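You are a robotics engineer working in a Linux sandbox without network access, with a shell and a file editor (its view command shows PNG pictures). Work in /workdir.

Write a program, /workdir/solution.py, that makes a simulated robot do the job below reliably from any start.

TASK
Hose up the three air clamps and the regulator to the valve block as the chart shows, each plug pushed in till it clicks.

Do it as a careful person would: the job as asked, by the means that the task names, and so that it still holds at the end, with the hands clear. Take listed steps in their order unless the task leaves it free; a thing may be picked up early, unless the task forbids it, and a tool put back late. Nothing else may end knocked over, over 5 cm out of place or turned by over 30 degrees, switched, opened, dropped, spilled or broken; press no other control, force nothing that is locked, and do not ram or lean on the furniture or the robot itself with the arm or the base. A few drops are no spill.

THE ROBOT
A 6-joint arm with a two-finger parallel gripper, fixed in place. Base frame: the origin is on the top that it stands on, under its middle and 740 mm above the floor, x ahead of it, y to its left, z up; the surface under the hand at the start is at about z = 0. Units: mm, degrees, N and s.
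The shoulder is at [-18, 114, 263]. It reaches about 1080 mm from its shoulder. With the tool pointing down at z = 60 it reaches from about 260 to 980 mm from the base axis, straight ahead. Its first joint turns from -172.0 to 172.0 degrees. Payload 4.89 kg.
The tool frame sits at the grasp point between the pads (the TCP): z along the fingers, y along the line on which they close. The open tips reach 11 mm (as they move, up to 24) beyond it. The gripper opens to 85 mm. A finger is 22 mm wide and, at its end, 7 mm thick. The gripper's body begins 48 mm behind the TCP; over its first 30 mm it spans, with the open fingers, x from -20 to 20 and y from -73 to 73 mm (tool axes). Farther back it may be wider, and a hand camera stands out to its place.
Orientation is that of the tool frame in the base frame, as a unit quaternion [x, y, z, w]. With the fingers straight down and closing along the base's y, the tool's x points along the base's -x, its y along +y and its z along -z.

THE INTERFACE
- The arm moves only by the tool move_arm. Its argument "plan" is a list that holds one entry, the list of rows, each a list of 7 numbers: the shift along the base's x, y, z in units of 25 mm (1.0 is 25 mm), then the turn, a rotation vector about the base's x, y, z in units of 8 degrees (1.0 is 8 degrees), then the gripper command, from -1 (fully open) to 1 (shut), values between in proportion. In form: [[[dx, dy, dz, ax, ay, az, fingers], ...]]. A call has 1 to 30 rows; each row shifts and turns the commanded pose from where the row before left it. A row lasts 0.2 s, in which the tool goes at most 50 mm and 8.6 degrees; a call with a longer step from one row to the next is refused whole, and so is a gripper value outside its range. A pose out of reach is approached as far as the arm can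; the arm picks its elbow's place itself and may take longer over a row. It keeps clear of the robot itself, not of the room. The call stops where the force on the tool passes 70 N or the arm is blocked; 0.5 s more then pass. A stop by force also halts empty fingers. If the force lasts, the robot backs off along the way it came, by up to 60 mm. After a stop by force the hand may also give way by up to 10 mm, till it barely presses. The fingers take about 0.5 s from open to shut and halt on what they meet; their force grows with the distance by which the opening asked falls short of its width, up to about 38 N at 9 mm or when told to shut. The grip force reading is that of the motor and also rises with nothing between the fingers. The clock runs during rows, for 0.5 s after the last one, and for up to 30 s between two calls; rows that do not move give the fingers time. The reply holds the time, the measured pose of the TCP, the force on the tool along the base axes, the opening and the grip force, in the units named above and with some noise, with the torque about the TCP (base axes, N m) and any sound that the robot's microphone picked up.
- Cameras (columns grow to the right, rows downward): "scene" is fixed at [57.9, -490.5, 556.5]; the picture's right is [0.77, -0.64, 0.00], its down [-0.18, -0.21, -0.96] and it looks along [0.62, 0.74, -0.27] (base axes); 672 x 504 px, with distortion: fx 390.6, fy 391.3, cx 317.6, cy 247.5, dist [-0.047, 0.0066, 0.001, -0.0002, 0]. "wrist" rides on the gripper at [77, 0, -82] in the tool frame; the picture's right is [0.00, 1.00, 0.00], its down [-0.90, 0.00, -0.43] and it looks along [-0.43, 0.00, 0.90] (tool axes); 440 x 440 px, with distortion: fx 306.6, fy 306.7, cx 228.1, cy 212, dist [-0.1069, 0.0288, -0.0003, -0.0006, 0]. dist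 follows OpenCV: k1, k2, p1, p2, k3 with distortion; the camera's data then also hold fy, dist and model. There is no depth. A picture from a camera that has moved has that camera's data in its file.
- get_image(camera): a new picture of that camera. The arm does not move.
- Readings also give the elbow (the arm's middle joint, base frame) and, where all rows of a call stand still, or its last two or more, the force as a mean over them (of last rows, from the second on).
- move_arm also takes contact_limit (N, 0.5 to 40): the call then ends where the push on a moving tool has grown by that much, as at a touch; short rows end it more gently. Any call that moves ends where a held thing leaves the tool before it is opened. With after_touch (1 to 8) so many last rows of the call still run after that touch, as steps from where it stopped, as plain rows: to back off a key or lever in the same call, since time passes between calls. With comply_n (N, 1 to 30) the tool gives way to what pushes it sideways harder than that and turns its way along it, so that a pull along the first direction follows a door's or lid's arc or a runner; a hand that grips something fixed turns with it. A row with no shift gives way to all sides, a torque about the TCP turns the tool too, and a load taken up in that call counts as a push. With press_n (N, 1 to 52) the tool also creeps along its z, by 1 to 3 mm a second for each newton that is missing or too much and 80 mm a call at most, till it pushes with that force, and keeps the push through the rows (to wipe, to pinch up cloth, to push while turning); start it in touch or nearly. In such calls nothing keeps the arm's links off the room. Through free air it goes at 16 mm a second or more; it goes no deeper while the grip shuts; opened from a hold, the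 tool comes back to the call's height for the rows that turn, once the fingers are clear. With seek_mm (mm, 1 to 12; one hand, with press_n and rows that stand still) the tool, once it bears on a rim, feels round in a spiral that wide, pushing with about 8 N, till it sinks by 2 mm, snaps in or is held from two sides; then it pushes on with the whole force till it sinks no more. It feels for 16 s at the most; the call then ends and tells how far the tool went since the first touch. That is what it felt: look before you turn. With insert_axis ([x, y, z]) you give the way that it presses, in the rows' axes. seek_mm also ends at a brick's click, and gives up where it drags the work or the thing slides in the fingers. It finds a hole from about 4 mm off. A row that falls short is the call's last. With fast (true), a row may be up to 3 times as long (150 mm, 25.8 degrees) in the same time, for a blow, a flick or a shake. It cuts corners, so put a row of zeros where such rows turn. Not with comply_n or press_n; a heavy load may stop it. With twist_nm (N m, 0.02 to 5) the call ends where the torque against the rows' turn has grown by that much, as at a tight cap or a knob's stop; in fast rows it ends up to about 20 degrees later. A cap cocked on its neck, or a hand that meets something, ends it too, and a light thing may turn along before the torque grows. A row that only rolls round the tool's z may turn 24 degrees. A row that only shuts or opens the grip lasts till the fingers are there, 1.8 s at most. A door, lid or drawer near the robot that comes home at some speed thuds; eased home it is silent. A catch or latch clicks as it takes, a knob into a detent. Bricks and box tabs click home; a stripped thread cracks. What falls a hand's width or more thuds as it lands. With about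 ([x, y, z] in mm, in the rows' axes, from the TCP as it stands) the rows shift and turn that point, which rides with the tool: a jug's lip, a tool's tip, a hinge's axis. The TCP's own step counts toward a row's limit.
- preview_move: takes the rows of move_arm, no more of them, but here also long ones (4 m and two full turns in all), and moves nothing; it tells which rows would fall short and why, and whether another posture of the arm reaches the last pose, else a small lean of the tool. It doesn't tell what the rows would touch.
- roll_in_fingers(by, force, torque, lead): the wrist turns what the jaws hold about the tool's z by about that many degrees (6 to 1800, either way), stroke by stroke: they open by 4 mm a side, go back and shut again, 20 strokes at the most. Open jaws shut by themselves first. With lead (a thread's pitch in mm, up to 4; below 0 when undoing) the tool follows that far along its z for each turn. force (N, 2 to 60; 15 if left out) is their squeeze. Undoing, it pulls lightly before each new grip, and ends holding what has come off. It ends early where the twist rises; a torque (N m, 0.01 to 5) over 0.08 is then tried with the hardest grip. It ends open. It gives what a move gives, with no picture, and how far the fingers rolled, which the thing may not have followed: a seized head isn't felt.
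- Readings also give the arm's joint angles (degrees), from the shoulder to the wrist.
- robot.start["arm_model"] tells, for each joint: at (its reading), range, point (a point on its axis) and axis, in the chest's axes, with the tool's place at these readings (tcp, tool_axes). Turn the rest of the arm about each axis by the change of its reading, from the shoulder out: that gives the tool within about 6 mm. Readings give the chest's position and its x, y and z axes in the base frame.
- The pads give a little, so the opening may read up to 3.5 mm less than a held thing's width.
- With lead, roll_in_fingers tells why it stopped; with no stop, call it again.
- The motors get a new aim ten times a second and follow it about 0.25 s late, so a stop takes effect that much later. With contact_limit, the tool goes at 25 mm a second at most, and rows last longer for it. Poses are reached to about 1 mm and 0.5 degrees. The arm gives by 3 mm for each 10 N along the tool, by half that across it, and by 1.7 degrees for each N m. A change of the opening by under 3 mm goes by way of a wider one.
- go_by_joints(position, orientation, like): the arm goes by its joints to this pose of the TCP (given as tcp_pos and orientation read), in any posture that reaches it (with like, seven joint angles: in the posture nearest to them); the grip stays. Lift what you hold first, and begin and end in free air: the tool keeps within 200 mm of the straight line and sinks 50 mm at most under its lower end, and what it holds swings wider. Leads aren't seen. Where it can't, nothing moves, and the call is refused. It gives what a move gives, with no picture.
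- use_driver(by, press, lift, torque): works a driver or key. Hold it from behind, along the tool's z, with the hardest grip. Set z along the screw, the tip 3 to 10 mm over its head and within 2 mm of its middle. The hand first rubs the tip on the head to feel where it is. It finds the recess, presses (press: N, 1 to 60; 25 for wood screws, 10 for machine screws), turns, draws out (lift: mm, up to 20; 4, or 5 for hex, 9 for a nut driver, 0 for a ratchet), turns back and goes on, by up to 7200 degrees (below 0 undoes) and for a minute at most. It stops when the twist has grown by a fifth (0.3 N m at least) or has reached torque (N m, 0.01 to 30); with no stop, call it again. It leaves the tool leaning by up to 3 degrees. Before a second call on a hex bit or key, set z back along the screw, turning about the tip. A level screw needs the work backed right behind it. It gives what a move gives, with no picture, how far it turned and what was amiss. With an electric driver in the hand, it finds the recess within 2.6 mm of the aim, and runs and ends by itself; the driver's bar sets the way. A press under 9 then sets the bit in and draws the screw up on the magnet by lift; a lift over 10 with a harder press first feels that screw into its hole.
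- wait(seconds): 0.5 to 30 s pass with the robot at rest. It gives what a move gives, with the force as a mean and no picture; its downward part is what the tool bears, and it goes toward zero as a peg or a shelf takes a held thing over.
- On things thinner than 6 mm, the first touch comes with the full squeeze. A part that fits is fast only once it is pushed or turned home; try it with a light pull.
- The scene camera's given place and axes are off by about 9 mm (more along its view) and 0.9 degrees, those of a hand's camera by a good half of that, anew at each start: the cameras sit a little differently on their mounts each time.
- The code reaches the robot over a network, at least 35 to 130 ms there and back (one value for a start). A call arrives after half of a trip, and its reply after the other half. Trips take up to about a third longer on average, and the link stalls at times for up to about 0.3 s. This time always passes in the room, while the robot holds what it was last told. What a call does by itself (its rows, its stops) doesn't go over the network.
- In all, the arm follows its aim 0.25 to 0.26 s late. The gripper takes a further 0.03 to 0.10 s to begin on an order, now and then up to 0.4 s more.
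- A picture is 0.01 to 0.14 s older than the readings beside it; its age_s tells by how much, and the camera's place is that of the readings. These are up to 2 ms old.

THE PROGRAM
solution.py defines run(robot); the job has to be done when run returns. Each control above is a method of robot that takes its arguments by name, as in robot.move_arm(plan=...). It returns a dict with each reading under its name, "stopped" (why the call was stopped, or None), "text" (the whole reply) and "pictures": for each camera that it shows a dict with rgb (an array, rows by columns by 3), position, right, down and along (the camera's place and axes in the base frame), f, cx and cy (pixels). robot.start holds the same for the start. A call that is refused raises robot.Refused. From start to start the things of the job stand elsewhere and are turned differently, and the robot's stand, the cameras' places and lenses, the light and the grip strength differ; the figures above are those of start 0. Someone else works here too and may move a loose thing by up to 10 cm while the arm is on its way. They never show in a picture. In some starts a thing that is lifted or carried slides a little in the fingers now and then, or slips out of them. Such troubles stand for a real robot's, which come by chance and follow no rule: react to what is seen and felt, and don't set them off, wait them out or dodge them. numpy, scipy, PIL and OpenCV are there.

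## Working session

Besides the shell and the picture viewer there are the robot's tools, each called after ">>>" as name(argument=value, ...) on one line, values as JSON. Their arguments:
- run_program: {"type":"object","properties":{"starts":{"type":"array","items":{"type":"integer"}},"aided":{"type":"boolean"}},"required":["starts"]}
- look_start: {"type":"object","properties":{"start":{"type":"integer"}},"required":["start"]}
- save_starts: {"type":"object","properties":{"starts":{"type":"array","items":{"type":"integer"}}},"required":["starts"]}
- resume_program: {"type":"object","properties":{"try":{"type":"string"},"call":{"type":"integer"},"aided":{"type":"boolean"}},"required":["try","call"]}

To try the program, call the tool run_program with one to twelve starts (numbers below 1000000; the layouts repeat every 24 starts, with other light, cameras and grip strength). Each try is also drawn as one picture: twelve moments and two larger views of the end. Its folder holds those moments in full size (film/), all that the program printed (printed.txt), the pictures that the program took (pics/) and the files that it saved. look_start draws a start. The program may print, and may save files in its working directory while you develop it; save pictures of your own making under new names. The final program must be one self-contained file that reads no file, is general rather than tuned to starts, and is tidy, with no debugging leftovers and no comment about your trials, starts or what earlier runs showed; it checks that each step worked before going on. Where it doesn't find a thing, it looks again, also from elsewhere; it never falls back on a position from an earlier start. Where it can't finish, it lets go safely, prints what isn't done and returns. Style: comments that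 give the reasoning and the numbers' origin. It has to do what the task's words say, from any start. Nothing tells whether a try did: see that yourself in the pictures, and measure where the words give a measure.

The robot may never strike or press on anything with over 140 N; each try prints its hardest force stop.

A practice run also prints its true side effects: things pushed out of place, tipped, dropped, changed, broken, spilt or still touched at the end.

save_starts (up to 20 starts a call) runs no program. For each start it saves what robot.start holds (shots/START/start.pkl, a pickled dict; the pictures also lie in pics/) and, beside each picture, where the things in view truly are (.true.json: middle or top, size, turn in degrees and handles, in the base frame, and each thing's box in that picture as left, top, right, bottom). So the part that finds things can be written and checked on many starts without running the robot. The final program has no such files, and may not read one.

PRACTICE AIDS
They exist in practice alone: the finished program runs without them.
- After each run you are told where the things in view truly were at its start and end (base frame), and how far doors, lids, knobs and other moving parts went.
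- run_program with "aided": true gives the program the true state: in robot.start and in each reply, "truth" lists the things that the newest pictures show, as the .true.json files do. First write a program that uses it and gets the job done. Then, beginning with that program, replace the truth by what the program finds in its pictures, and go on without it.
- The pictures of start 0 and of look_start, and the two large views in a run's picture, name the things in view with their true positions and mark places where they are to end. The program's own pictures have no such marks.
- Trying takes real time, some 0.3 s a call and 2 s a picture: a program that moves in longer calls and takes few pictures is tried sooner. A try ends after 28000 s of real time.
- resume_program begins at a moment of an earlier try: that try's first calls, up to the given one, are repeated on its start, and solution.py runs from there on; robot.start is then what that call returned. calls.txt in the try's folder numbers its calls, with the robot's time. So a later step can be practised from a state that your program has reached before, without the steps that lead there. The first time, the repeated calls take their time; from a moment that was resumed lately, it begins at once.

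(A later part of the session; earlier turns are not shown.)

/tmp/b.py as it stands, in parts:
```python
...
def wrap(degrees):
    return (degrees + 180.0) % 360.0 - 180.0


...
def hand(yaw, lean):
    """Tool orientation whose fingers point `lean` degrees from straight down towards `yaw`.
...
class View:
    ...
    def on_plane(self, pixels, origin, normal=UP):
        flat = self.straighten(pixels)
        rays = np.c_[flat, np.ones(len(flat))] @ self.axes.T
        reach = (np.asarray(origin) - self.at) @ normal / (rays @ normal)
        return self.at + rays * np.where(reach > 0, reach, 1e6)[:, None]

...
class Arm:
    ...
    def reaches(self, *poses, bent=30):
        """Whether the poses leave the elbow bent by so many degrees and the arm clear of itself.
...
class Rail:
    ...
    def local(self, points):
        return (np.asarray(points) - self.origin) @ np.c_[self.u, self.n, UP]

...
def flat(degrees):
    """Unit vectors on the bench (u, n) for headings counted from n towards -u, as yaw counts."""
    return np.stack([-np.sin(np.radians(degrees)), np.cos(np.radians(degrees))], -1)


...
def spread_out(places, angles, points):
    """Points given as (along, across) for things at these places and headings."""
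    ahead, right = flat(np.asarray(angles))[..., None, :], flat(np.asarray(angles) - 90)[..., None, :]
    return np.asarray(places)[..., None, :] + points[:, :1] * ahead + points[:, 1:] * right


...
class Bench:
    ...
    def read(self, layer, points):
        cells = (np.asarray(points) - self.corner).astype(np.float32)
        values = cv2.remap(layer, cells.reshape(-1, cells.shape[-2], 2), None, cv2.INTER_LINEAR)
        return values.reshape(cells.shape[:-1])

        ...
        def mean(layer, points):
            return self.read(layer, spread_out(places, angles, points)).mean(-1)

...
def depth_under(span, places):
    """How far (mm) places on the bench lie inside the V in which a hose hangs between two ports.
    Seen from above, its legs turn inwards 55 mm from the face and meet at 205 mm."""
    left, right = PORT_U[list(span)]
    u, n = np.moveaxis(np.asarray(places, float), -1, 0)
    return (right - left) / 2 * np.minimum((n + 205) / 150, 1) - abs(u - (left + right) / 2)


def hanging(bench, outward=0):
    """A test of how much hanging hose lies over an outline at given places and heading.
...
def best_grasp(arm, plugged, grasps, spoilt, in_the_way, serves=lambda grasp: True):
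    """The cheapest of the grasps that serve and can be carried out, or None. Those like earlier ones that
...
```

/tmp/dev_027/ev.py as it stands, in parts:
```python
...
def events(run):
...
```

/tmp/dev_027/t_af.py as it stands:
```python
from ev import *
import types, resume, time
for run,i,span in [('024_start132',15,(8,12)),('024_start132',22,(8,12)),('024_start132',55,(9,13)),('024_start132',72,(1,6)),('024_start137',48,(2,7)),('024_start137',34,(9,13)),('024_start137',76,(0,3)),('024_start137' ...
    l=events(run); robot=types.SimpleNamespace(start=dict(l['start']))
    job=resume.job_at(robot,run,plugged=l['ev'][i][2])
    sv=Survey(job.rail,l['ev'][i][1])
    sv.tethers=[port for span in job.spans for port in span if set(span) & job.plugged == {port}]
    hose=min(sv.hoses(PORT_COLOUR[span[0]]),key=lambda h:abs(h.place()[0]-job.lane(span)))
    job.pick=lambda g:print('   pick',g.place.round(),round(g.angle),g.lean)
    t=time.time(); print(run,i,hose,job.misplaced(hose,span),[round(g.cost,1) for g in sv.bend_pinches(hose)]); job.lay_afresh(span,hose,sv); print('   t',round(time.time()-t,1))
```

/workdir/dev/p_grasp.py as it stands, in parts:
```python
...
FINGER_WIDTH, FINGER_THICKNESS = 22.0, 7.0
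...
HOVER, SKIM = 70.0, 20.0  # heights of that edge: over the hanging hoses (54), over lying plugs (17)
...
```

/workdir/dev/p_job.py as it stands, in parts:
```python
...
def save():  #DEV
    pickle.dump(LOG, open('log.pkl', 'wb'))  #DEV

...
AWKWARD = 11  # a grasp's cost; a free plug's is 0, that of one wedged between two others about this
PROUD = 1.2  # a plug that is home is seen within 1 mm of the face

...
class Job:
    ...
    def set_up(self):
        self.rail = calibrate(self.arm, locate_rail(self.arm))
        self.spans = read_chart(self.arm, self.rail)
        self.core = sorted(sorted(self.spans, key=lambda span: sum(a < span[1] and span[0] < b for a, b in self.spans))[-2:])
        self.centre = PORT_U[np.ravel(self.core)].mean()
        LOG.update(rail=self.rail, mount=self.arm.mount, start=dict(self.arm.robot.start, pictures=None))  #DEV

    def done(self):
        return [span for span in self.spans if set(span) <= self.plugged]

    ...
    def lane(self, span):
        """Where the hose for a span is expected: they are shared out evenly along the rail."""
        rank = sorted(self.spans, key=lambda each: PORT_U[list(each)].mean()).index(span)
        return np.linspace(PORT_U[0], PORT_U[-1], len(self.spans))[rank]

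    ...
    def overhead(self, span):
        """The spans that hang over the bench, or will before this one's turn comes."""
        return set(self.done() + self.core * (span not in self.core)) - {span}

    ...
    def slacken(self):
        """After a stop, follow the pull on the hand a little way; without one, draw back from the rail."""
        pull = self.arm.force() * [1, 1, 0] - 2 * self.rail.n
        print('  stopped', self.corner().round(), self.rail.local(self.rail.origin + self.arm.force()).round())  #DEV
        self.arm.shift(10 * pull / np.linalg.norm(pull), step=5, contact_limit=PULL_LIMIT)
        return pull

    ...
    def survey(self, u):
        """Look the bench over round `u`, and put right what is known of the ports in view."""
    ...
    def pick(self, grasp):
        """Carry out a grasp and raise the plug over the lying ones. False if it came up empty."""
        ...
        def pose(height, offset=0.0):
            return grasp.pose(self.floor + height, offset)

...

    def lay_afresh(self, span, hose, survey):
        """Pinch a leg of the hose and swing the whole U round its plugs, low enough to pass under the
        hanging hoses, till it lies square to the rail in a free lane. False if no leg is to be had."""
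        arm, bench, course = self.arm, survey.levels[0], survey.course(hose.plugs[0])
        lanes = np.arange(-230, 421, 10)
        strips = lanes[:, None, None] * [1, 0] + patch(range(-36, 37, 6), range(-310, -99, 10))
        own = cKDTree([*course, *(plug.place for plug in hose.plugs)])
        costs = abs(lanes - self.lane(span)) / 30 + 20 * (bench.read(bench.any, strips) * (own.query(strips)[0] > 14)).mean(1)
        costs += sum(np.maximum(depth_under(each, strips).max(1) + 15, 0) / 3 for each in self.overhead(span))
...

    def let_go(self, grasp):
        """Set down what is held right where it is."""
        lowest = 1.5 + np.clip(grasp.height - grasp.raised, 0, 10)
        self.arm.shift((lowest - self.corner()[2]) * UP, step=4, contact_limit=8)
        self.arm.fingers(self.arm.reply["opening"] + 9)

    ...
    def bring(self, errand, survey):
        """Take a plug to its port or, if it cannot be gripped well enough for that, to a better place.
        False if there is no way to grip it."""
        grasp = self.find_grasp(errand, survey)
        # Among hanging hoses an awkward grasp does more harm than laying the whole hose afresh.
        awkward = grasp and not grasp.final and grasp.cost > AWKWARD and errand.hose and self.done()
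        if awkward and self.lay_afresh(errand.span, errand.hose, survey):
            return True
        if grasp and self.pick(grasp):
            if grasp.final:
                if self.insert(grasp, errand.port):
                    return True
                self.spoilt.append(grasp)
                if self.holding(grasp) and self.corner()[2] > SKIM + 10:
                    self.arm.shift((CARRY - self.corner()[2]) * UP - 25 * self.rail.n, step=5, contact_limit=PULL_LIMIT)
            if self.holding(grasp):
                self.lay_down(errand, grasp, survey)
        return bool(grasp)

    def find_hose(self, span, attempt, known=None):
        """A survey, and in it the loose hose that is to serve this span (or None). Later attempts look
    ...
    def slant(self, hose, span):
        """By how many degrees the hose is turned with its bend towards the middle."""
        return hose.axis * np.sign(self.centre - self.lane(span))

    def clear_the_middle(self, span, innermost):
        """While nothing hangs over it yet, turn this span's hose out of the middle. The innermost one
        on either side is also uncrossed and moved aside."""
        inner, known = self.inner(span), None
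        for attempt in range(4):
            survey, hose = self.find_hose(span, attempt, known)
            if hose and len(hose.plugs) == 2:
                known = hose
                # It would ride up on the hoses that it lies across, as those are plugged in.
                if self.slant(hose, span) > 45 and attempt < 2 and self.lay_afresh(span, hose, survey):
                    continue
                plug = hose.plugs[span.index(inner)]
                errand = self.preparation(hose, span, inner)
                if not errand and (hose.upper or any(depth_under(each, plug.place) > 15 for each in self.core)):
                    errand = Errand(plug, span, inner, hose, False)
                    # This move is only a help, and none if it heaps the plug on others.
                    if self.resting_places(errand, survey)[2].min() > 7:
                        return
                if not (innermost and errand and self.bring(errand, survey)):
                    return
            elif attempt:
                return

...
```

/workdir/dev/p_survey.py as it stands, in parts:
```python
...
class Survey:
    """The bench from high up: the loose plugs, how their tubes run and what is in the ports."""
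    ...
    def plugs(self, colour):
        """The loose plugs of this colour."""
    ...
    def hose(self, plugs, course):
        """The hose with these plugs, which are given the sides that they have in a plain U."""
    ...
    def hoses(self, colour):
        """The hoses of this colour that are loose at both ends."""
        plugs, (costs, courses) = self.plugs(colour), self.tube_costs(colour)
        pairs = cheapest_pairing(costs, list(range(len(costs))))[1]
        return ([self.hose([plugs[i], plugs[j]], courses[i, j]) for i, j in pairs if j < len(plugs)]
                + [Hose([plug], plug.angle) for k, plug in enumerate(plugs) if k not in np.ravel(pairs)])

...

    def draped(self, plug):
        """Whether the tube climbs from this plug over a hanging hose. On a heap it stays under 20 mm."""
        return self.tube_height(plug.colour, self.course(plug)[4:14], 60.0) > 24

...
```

View /workdir/dev/m2.png

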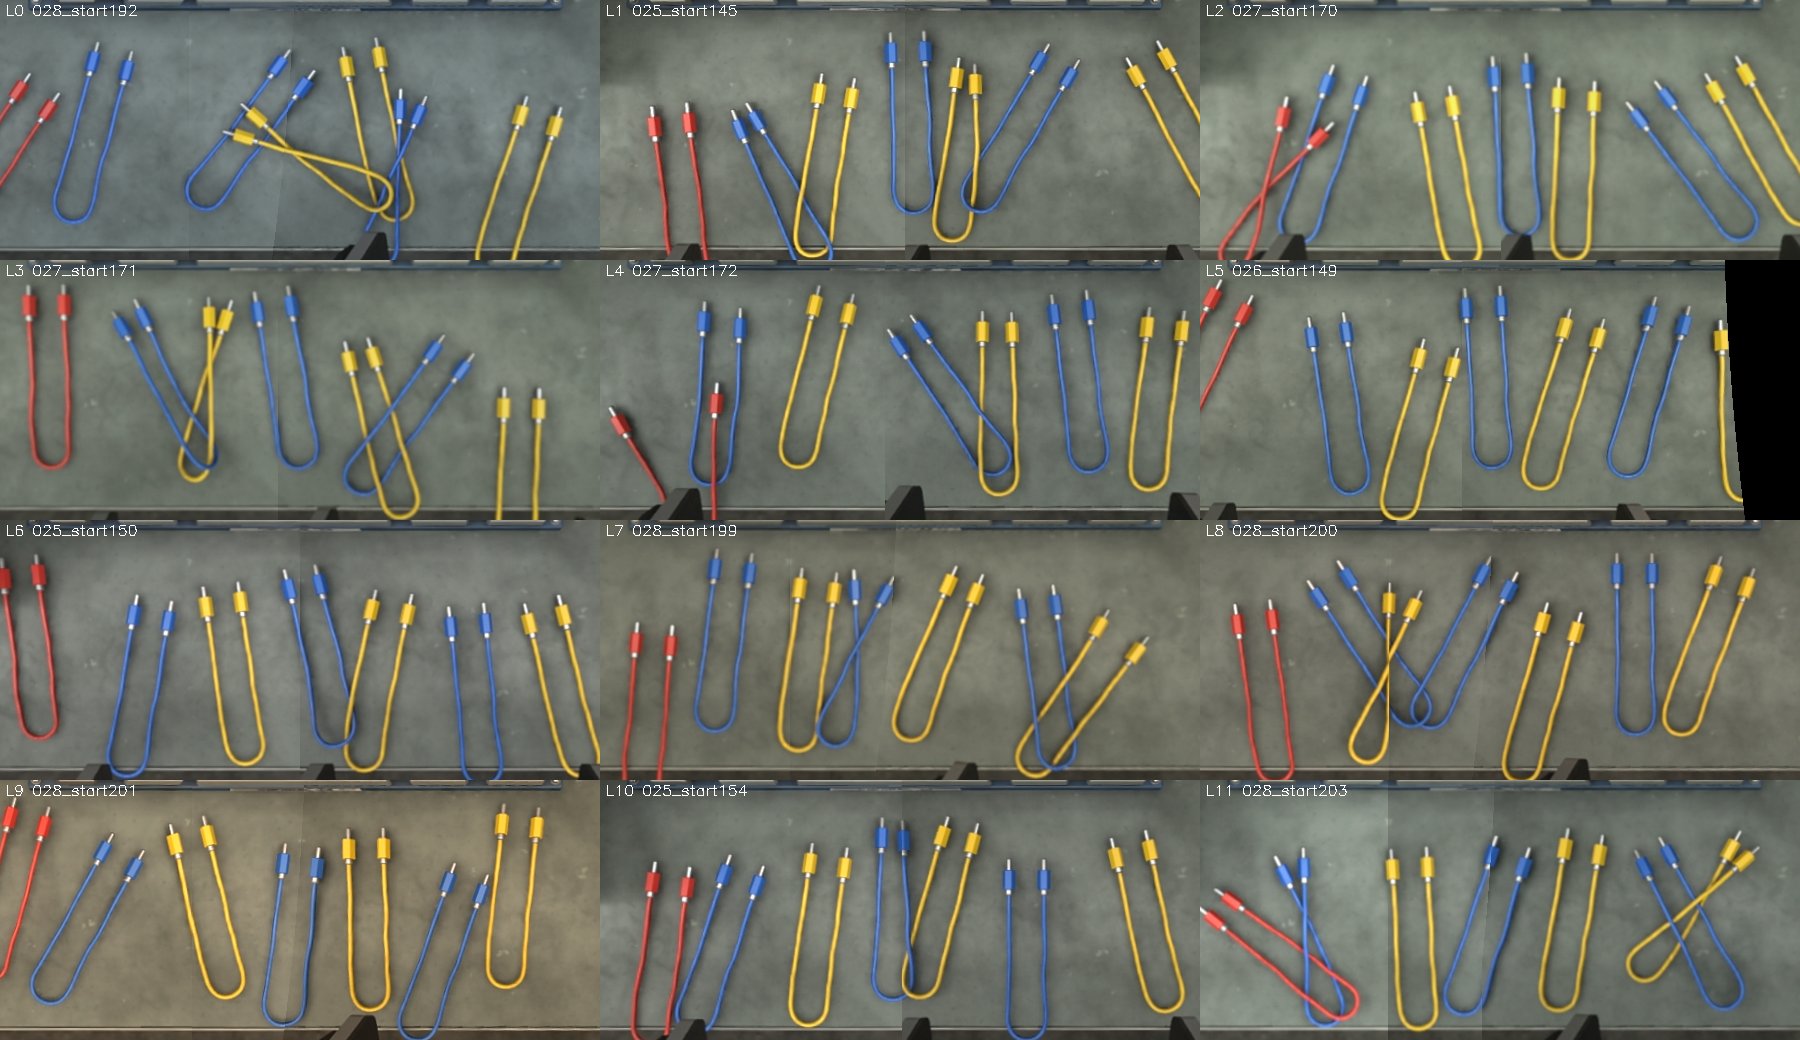

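View /workdir/dev/m1.png

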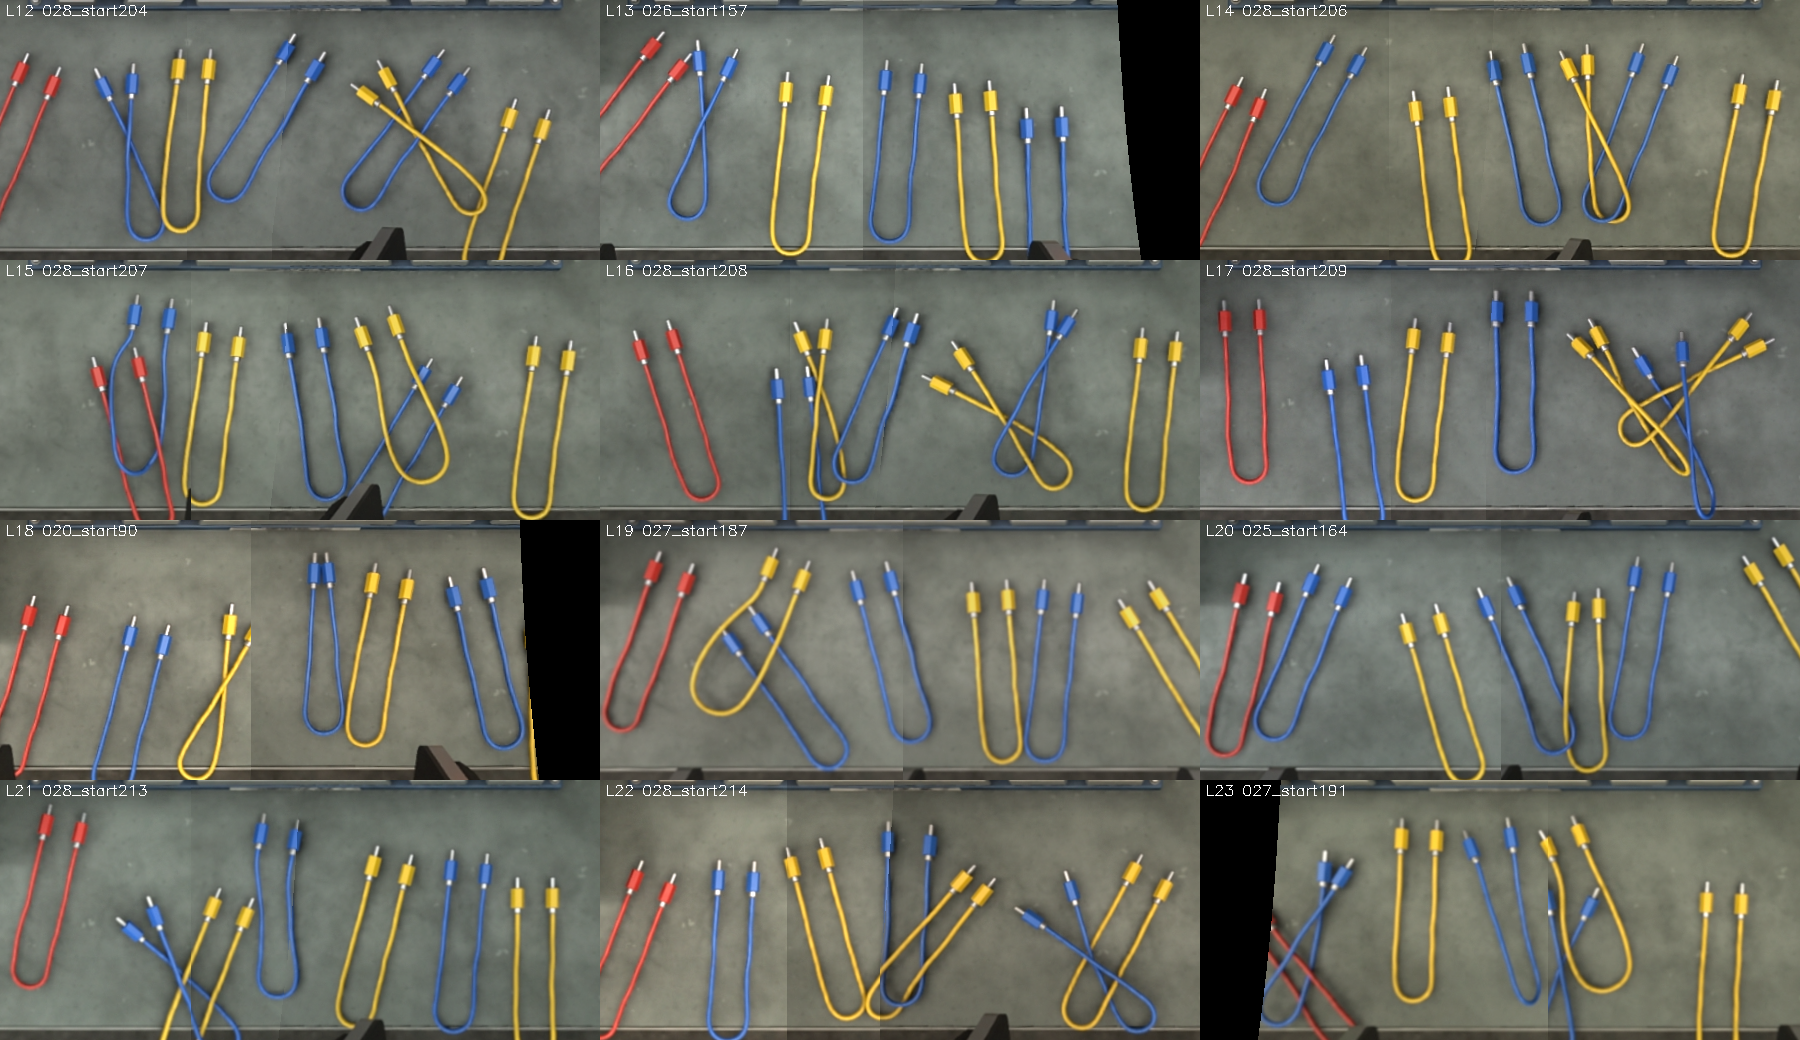

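```bash
cd /workdir/dev; python3 - <<'E'
import re
s=open('p_job.py').read()
a=s.index('    def lay_afresh(self'); b=s.index('    def let_go(self')
new='''    def berths(self, span, hose, survey):
        """How the U could lie after a swing round its plugs, as turns, pulls and costs; the first is how
        it lies now. The plugs follow a pull on the tube, whereas a push only buckles it."""
        bench, pivot = survey.levels[0], hose.place()
        turns, pulls = np.array([(0, 0), *product(wrap(np.arange(-60, 61, 5) - hose.axis), (0, 30, 60, 100))]).T
        axes = wrap(hose.axis + turns)
        shape = (survey.course(hose.plugs[0]) - pivot) @ np.c_[flat(hose.axis), flat(hose.axis - 90)]
        courses = spread_out(pivot - pulls[:, None] * flat(axes), axes, shape)
        costs = bench.read(survey.others(hose), courses).sum(1) / 4 + abs(axes) / 12 + pulls / 30
        costs += abs(courses[..., 0].mean(1) - self.lane(span)) / 40 + np.maximum(BENCH_EDGE - 30 - courses[..., 1].min(1), 0) / 20
        for each in self.overhead(span):
            costs += np.maximum(depth_under(each, courses) + 15, 0).mean(1) / (3 if each in self.done() else 10)
        return turns, pulls, costs

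    def swing(self, span, hose, survey, gain=-3.0):
        """Pinch a leg of the hose and swing the whole U, low enough to pass under the hanging hoses,
        to a berth that is better by at least `gain`. False if there is none, or no leg is to be had."""
        arm, pivot, shares = self.arm, hose.place(), np.linspace(0, 1, 6)
        turns, pulls, costs = self.berths(span, hose, survey)
        choices = [k for k in np.argsort(costs) if costs[k] < costs[0] - gain and (abs(turns[k]) > 12 or pulls[k])][:12]

        def way(grasp):
            lever = np.array([[(grasp.place - pivot) @ flat(hose.axis - side) for side in (0, 90)]])
            for k in choices:
                axes = hose.axis + shares * turns[k]
                places = spread_out(pivot - pulls[k] * shares[:, None] * flat(axes), axes, lever)[:, 0]
                # The fingers themselves have to go round behind the hanging hoses.
                for place, each in product(places[1:], self.done()):
                    while depth_under(each, place) > -25:
                        place[1] -= 5
                poses = [grasp.pose(self.floor + SKIM + grasp.raised, place=place, angle=grasp.angle + share * turns[k]) for place, share in zip(places, shares)]
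                if abs(wrap(grasp.angle) + turns[k]) < 150 and arm.reaches(*poses, bent=15):
                    self.last = round(axes[-1]), pulls[k], round(costs[0], 1), round(costs[k], 1)  #DEV
                    return poses[1:]
            return None

        if not choices:
            return False
        # The further from the plugs it is held, the better the U follows the hand.
        pinches = [replace(each, cost=each.cost + abs(160 + each.forward) / 15) for plug in hose.plugs for each in survey.pinches(plug)
                   if all(depth_under(done, each.place) < -12 for done in self.done())]
        # The wrist does not turn to every heading, but the fingers are the same either way round.
        pinches += [replace(each, cost=each.cost + 4, place=each.place + FINGER_WIDTH * flat(each.angle), angle=each.angle + 180) for each in pinches if each.lean < 20]
        grasp = best_grasp(arm, self.plugged, pinches, self.spoilt, hanging(survey.levels[0]), way)
        if not grasp or grasp.cost > 20:
            print('  no swing', grasp)  #DEV
            return False
        poses = way(grasp)
        print('  swing', round(hose.axis), *self.last)  #DEV
        if self.pick(grasp):
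            if not arm.go(*poses, step=5, contact_limit=5):
                self.slacken()
            self.let_go(grasp)
        return True

'''
s=s[:a]+new+s[b:]
s=s.replace('self.lay_afresh(','self.swing(')
s=s.replace('''PROUD = 1.2''','''BENCH_EDGE = -330.0  # in front of the ports
PROUD = 1.2''')
open('p_job.py','w').write(s)
s=open('p_survey.py').read()
s=s.replace('''    def draped(self, plug):''','''    def others(self, hose):
        """A map of where a tube would touch or cross any hose on the bench but this one."""
        bench, rest = self.levels[0], self.levels[0].any.copy()
        for plug in hose.plugs:
            cv2.polylines(rest, [np.int32(self.course(plug) - bench.corner)], False, 0, 18)
            cv2.circle(rest, np.int32(plug.place - bench.corner).tolist(), 24, 0, -1)
        rest = np.max([rest] + [bench.tint[colour] for colour in COLOURS if colour != hose.plugs[0].colour], 0)
        return cv2.dilate(np.float32(cv2.blur(rest, (3, 3)) > 0.6), cv2.getStructuringElement(cv2.MORPH_ELLIPSE, (13, 13)))

    def crossings(self, hose):
        """How many millimetres of this hose meet another, and how many of those lie underneath."""
        single, colour = self.single, hose.plugs[0].colour
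        course = ndimage.zoom(hose.course, (5, 1), order=1)
        meets = self.levels[0].read(self.others(hose), course) > 0.5
        own = single.read(cv2.dilate(single.tint[colour], np.ones((3, 3))), course)
        return meets.sum(), (meets & (own < 0.4) & (single.read(single.any, course) > 0.6)).sum()

    def draped(self, plug):''')
open('p_survey.py','w').write(s)
E
cat t_af.py; cat > t_comb.py <<'E'
from ev import *
import io,contextlib
runs={}
for d in sorted(glob.glob('/workdir/runs/019*')+glob.glob('/workdir/runs/02*')):
    if os.path.exists(d+'/log.pkl'): runs[int(d.split('start')[1].split('_')[0])%24]=os.path.basename(d)
SP=[(0,3),(1,6),(2,7),(4,10),(5,11),(8,12),(9,13)]; NM='R Gb Gy Cb Cy Wb Wy'.split()
for L in map(int,sys.argv[1].split(',')):
    l=events(runs[L]); rail=l['rail']
    job=Job.__new__(Job); job.rail=rail; job.spans=SP; job.core=SP[3:5]; job.centre=PORT_U[np.ravel(job.core)].mean(); job.plugged=set()
    svs=[]
    for i in range(min(12,len(l['ev']))):
        e=l['ev'][i]
        if e[0]!='top': continue
        if e[2]: break
        u=rail.local(e[1][0].on_plane([(228,212)],rail.at(0,0,0)))[0,0]
        if all(abs(u-s[0])>60 for s in svs): svs.append((u,Survey(rail,e[1])))
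    out=f'L{L}:'
    for span,nm in zip(SP,NM):
        u,sv=min(svs,key=lambda s:abs(s[0]-job.lane(span)))
        with contextlib.redirect_stdout(io.StringIO()): hs=sv.hoses(PORT_COLOUR[span[0]])
        hs=[h for h in hs if len(h.plugs)==2 and abs(h.place()[0]-job.lane(span))<150]
        if not hs: out+=f' {nm}?'; continue
        h=min(hs,key=lambda h:abs(h.place()[0]-job.lane(span)))
        m,un=sv.crossings(h); t,p,c=job.berths(span,h,sv); k=c.argmin()
        if m>10 or c[0]-c[k]>2.5: out+=f' {nm}[{h.axis:.0f} m{m} u{un} ->{h.axis+t[k]:.0f},{p[k]:.0f} g{c[0]-c[k]:.1f}]'
    print(out,flush=True)
E
python3 t_comb.py 0,1,2,3,4,5,6,7,8,9,10,11,12,13,14,15,16,17,18,19,20,21,22,23
```

```text
from ev import *
import types, resume, time
for run,i,span in [('027_start185',0,(9,13)),('027_start185',29,(9,13)),('027_start185',38,(9,13)),('027_start190',27,(9,13)),('027_start180',15,(8,12)),('027_start180',17,(8,12)),('027_start182',None,(8,12)),('027_start179',None,(9,13)),('025_start151',None,(9,13)),('027_start176',None,(1,6)),('027_start168',None,(2,7)),('027_start191',None,(0,3))]:
    l=events(run); robot=types.SimpleNamespace(start=dict(l['start']))
    if i is None:
        before={(8,12):4,(9,13):6,(2,7):8,(1,6):10,(0,3):12}[span]
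        i=next(k for k in range(len(l['ev'])) if l['ev'][k][0]=='top' and len(l['ev'][k][2])>=before)
    job=resume.job_at(robot,run,plugged=l['ev'][i][2])
    sv=Survey(job.rail,l['ev'][i][1])
    sv.tethers=[port for span in job.spans for port in span if set(span) & job.plugged == {port}]
    hose=min(sv.hoses(PORT_COLOUR[span[0]]),key=lambda h:abs(h.place()[0]-job.lane(span)))
    job.pick=lambda g:print('   pick',g.place.round(),round(g.angle),g.lean)
    t=time.time(); print(run,i,hose,round(hose.axis),job.misplaced(hose,span),[len(list(sv.pinches(p))) for p in hose.plugs]); job.lay_afresh(span,hose,sv); print('   t',round(time.time()-t,1))
for run,i,port in [('027_start190',47,9),('027_start180',47,4),('027_start180',51,4),('027_start180',55,4),('027_start180',100,4),('027_start180',43,4)]:
    l=events(run); sv=Survey(l['rail'],l['ev'][i][1]); sv.tethers=[port]; p=sv.mate(port)[0]
    print(run,i,p,sv.draped(p),sv.tube_height(p.colour, sv.course(p)[4:14], 60.0))
L0: R[-33 m0 u0 ->-5,0 g3.9] Gy[59 m8 u0 ->0,0 g4.7] Cb[-67 m77 u34 ->0,0 g12.3] Cy[13 m92 u27 ->-5,0 g1.7] Wb[-13 m119 u18 ->15,0 g7.2]
L1: Gb[27 m59 u11 ->0,0 g5.6] Gy[-9 m40 u8 ->10,0 g1.2] Cb[2 m22 u0 ->0,0 g1.4] Cy[-7 m56 u7 ->-5,0 g1.8] Wb[-31 m57 u15 ->0,0 g7.0] Wy[28 m0 u0 ->0,0 g3.8]
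L2: Gb[-19 m45 u11 ->10,0 g3.8] Wb[37 m0 u0 ->0,0 g4.9]
L3: Gb[24 m87 u11 ->0,0 g5.9] Gy[-8 m109 u24 ->10,0 g6.2] Cb[9 m12 u0 ->15,0 g0.3] Cy[14 m63 u17 ->-5,0 g1.1] Wb[-36 m67 u19 ->0,0 g7.9]
L4: Gb[-5 m22 u8 ->-5,0 g0.0] Cb[34 m59 u8 ->0,0 g7.5] Cy[1 m38 u9 ->1,0 g0.0]
L5: R[-25 m0 u0 ->0,0 g3.5] Wy?
L6: Cb[13 m58 u12 ->0,0 g4.7] Cy[-10 m41 u8 ->0,0 g2.7]
L7: Gy[-7 m50 u26 ->-10,0 g2.0] Cy[-20 m0 u0 ->0,0 g2.8] Wb[7 m88 u22 ->-20,0 g1.6] Wy[-35 m52 u18 ->0,0 g6.9]
L8: Gb[34 m98 u44 ->-5,0 g7.5] Gy[-14 m49 u0 ->-14,0 g0.0] Cb[-27 m0 u0 ->-5,0 g3.0] Wy[-20 m0 u0 ->0,0 g2.6]
L9: Gb[-29 m0 u0 ->0,0 g3.9]
L10: Gb[-19 m0 u0 ->0,0 g2.6] Cb[-0 m52 u9 ->-10,0 g1.4] Cy[-15 m52 u14 ->0,0 g4.7]
L11: R[53 m40 u10 ->25,0 g4.5] Gb[-4 m40 u8 ->5,0 g2.3] Wb[28 m61 u7 ->-15,0 g2.5] Wy[-41 m61 u19 ->15,0 g5.3]
L12: R[-23 m0 u0 ->0,0 g3.1] Gb[12 m41 u25 ->0,0 g2.4] Gy[-6 m23 u0 ->-5,0 g0.9] Cb[-31 m0 u0 ->0,0 g4.2] Cy[40 m38 u4 ->-30,0 g3.3] Wb[-36 m57 u23 ->0,0 g3.2]
L13: R[-38 m0 u0 ->-10,0 g3.7] Wy?
L14: Gb[-26 m0 u0 ->0,0 g3.6] Cy[14 m80 u11 ->5,30 g2.4] Wb[-21 m112 u31 ->5,0 g7.9]
L15: R[15 m123 u41 ->0,0 g7.1] Gb[-8 m123 u15 ->0,0 g6.0] Cy[19 m54 u0 ->5,0 g1.4] Wb[-31 m69 u28 ->10,0 g6.1]
L16: Gb[4 m115 u33 ->-25,0 g6.3] Gy[5 m114 u18 ->5,0 g0.0] Cb[-23 m48 u0 ->0,0 g5.8] Cy[45 m75 u20 ->0,0 g8.4] Wb[-19 m62 u8 ->15,0 g3.2]
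L17: Cy[47 m3 u0 ->-25,0 g5.6] Wb[47 m105 u18 ->-35,0 g6.1] Wy[-51 m71 u16 ->0,0 g8.8]
L18: Gy[10 m29 u0 ->15,0 g1.3] Cb[1 m26 u0 ->0,0 g1.6] Cy[-10 m26 u0 ->0,0 g2.0] Wy?
L19: Gb[35 m41 u18 ->0,0 g3.6] Gy[-29 m19 u0 ->15,0 g2.2] Cy[5 m28 u0 ->0,0 g2.0] Wy[31 m0 u0 ->0,0 g4.3]
L20: R[-13 m17 u0 ->-15,0 g0.5] Gb[-23 m0 u0 ->0,0 g3.1] Cb[22 m72 u15 ->5,0 g5.9] Cy[1 m53 u9 ->10,0 g1.4] Wy[31 m0 u0 ->0,0 g4.2]
L21: Gb[34 m102 u20 ->-5,0 g7.1] Gy[-20 m65 u19 ->5,0 g2.5]
L22: R[-21 m0 u0 ->0,0 g3.0] Cb[-4 m107 u36 ->0,0 g0.4] Cy[-39 m61 u8 ->0,0 g8.1] Wb[37 m44 u10 ->-5,0 g6.3] Wy[-28 m50 u24 ->15,0 g3.1]
L23: R[36 m70 u28 ->-15,0 g3.2] Gb[-24 m43 u8 ->15,0 g3.8] Cy[27 m48 u0 ->5,0 g3.9] Wb[-6 m31 u14 ->-6,0 g0.0]
```

```bash
cd /workdir/dev; cat wrapper.py; cat x_af.py | head -30; python3 - <<'E'
s=open('p_job.py').read()
s=s.replace('''    def clear_the_middle(self, span, innermost):''','''    def comb(self):
        """Swing hoses that lie across each other apart while nothing hangs over them yet. Otherwise
        the one that is plugged in first takes the other up with it."""
        tangled = sorted(self.spans, key=lambda span: -abs(self.lane(span) - self.centre))
        for _ in range(3):
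            swung = False
            for span in list(tangled):
                survey, hose = self.find_hose(span, 0)
                if hose and len(hose.plugs) == 2:
                    print('  meets', *survey.crossings(hose))  #DEV
                    if survey.crossings(hose)[0] < 30 and self.slant(hose, span) < 45:
                        tangled.remove(span)
                    else:
                        swung |= self.swing(span, hose, survey, gain=3.5)
            if not swung:
                return

    def clear_the_middle(self, span, innermost):''')
open('p_job.py','w').write(s)
E
cat > x_comb.py <<'E'
from p_job import *
def run(robot):
    job=Job(robot); job.set_up(); job.comb()
    for u in (330,130,-100): job.survey(u)
    save()
E
echo x_comb > current.txt
```

```text
import sys, io, traceback, contextlib, importlib; sys.path.insert(0,'/workdir/dev')
import p_job, resume
def run(robot):
    name=open('/workdir/dev/current.txt').read().strip()
    with open('out.txt','w',buffering=1) as f, contextlib.redirect_stdout(f):
        try: importlib.import_module(name).run(resume.Counting(robot))
        except Exception: traceback.print_exc(file=f)
        p_job.save()
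    print(open('out.txt').read().splitlines()[-1])
from p_job import *
def run(robot):
    job=Job(robot); job.set_up(); arm=job.arm; rail=job.rail
    go=arm.go
    def spy(*poses,**k):
        if len(poses)==6 and k.get('contact_limit')==PULL_LIMIT:
            for p in poses:
                ok=go(p,**k); note('hand',arm.look('scene')); print('   at',job.corner().round(),arm.force().round(1),ok)
            return ok
        return go(*poses,**k)
    arm.go=spy
    for span in [(1,6),(4,10),(9,13)]:
        sv,hose=job.find_hose(span,0); job.lay_afresh(span,hose,sv); job.find_hose(span,0)
    span=(4,10); job.first_end(span,4); job.second_end(span)
    for port,by in [(4,3),(10,8)]:
        job.rise()
        above,at=(job.port_pose(port,45,job.port_roll(port,45),-15,lift) for lift in (40,0))
        arm.go((above[0]+60*UP,above[1]),above,opening=26,rest=1); arm.go(at,step=3,rest=1); arm.fingers(0,4)
        for k in range(by+2):
            arm.shift(-1*rail.n,step=1,rest=3); print('  pull',port,round((arm.pose()[0]-at[0])@rail.n,1),round(arm.force()@rail.n,1),arm.reply.get('heard'))
        arm.fingers(26)
    job.check(); job.leave(); job.report(); print(arm.sounds)
```

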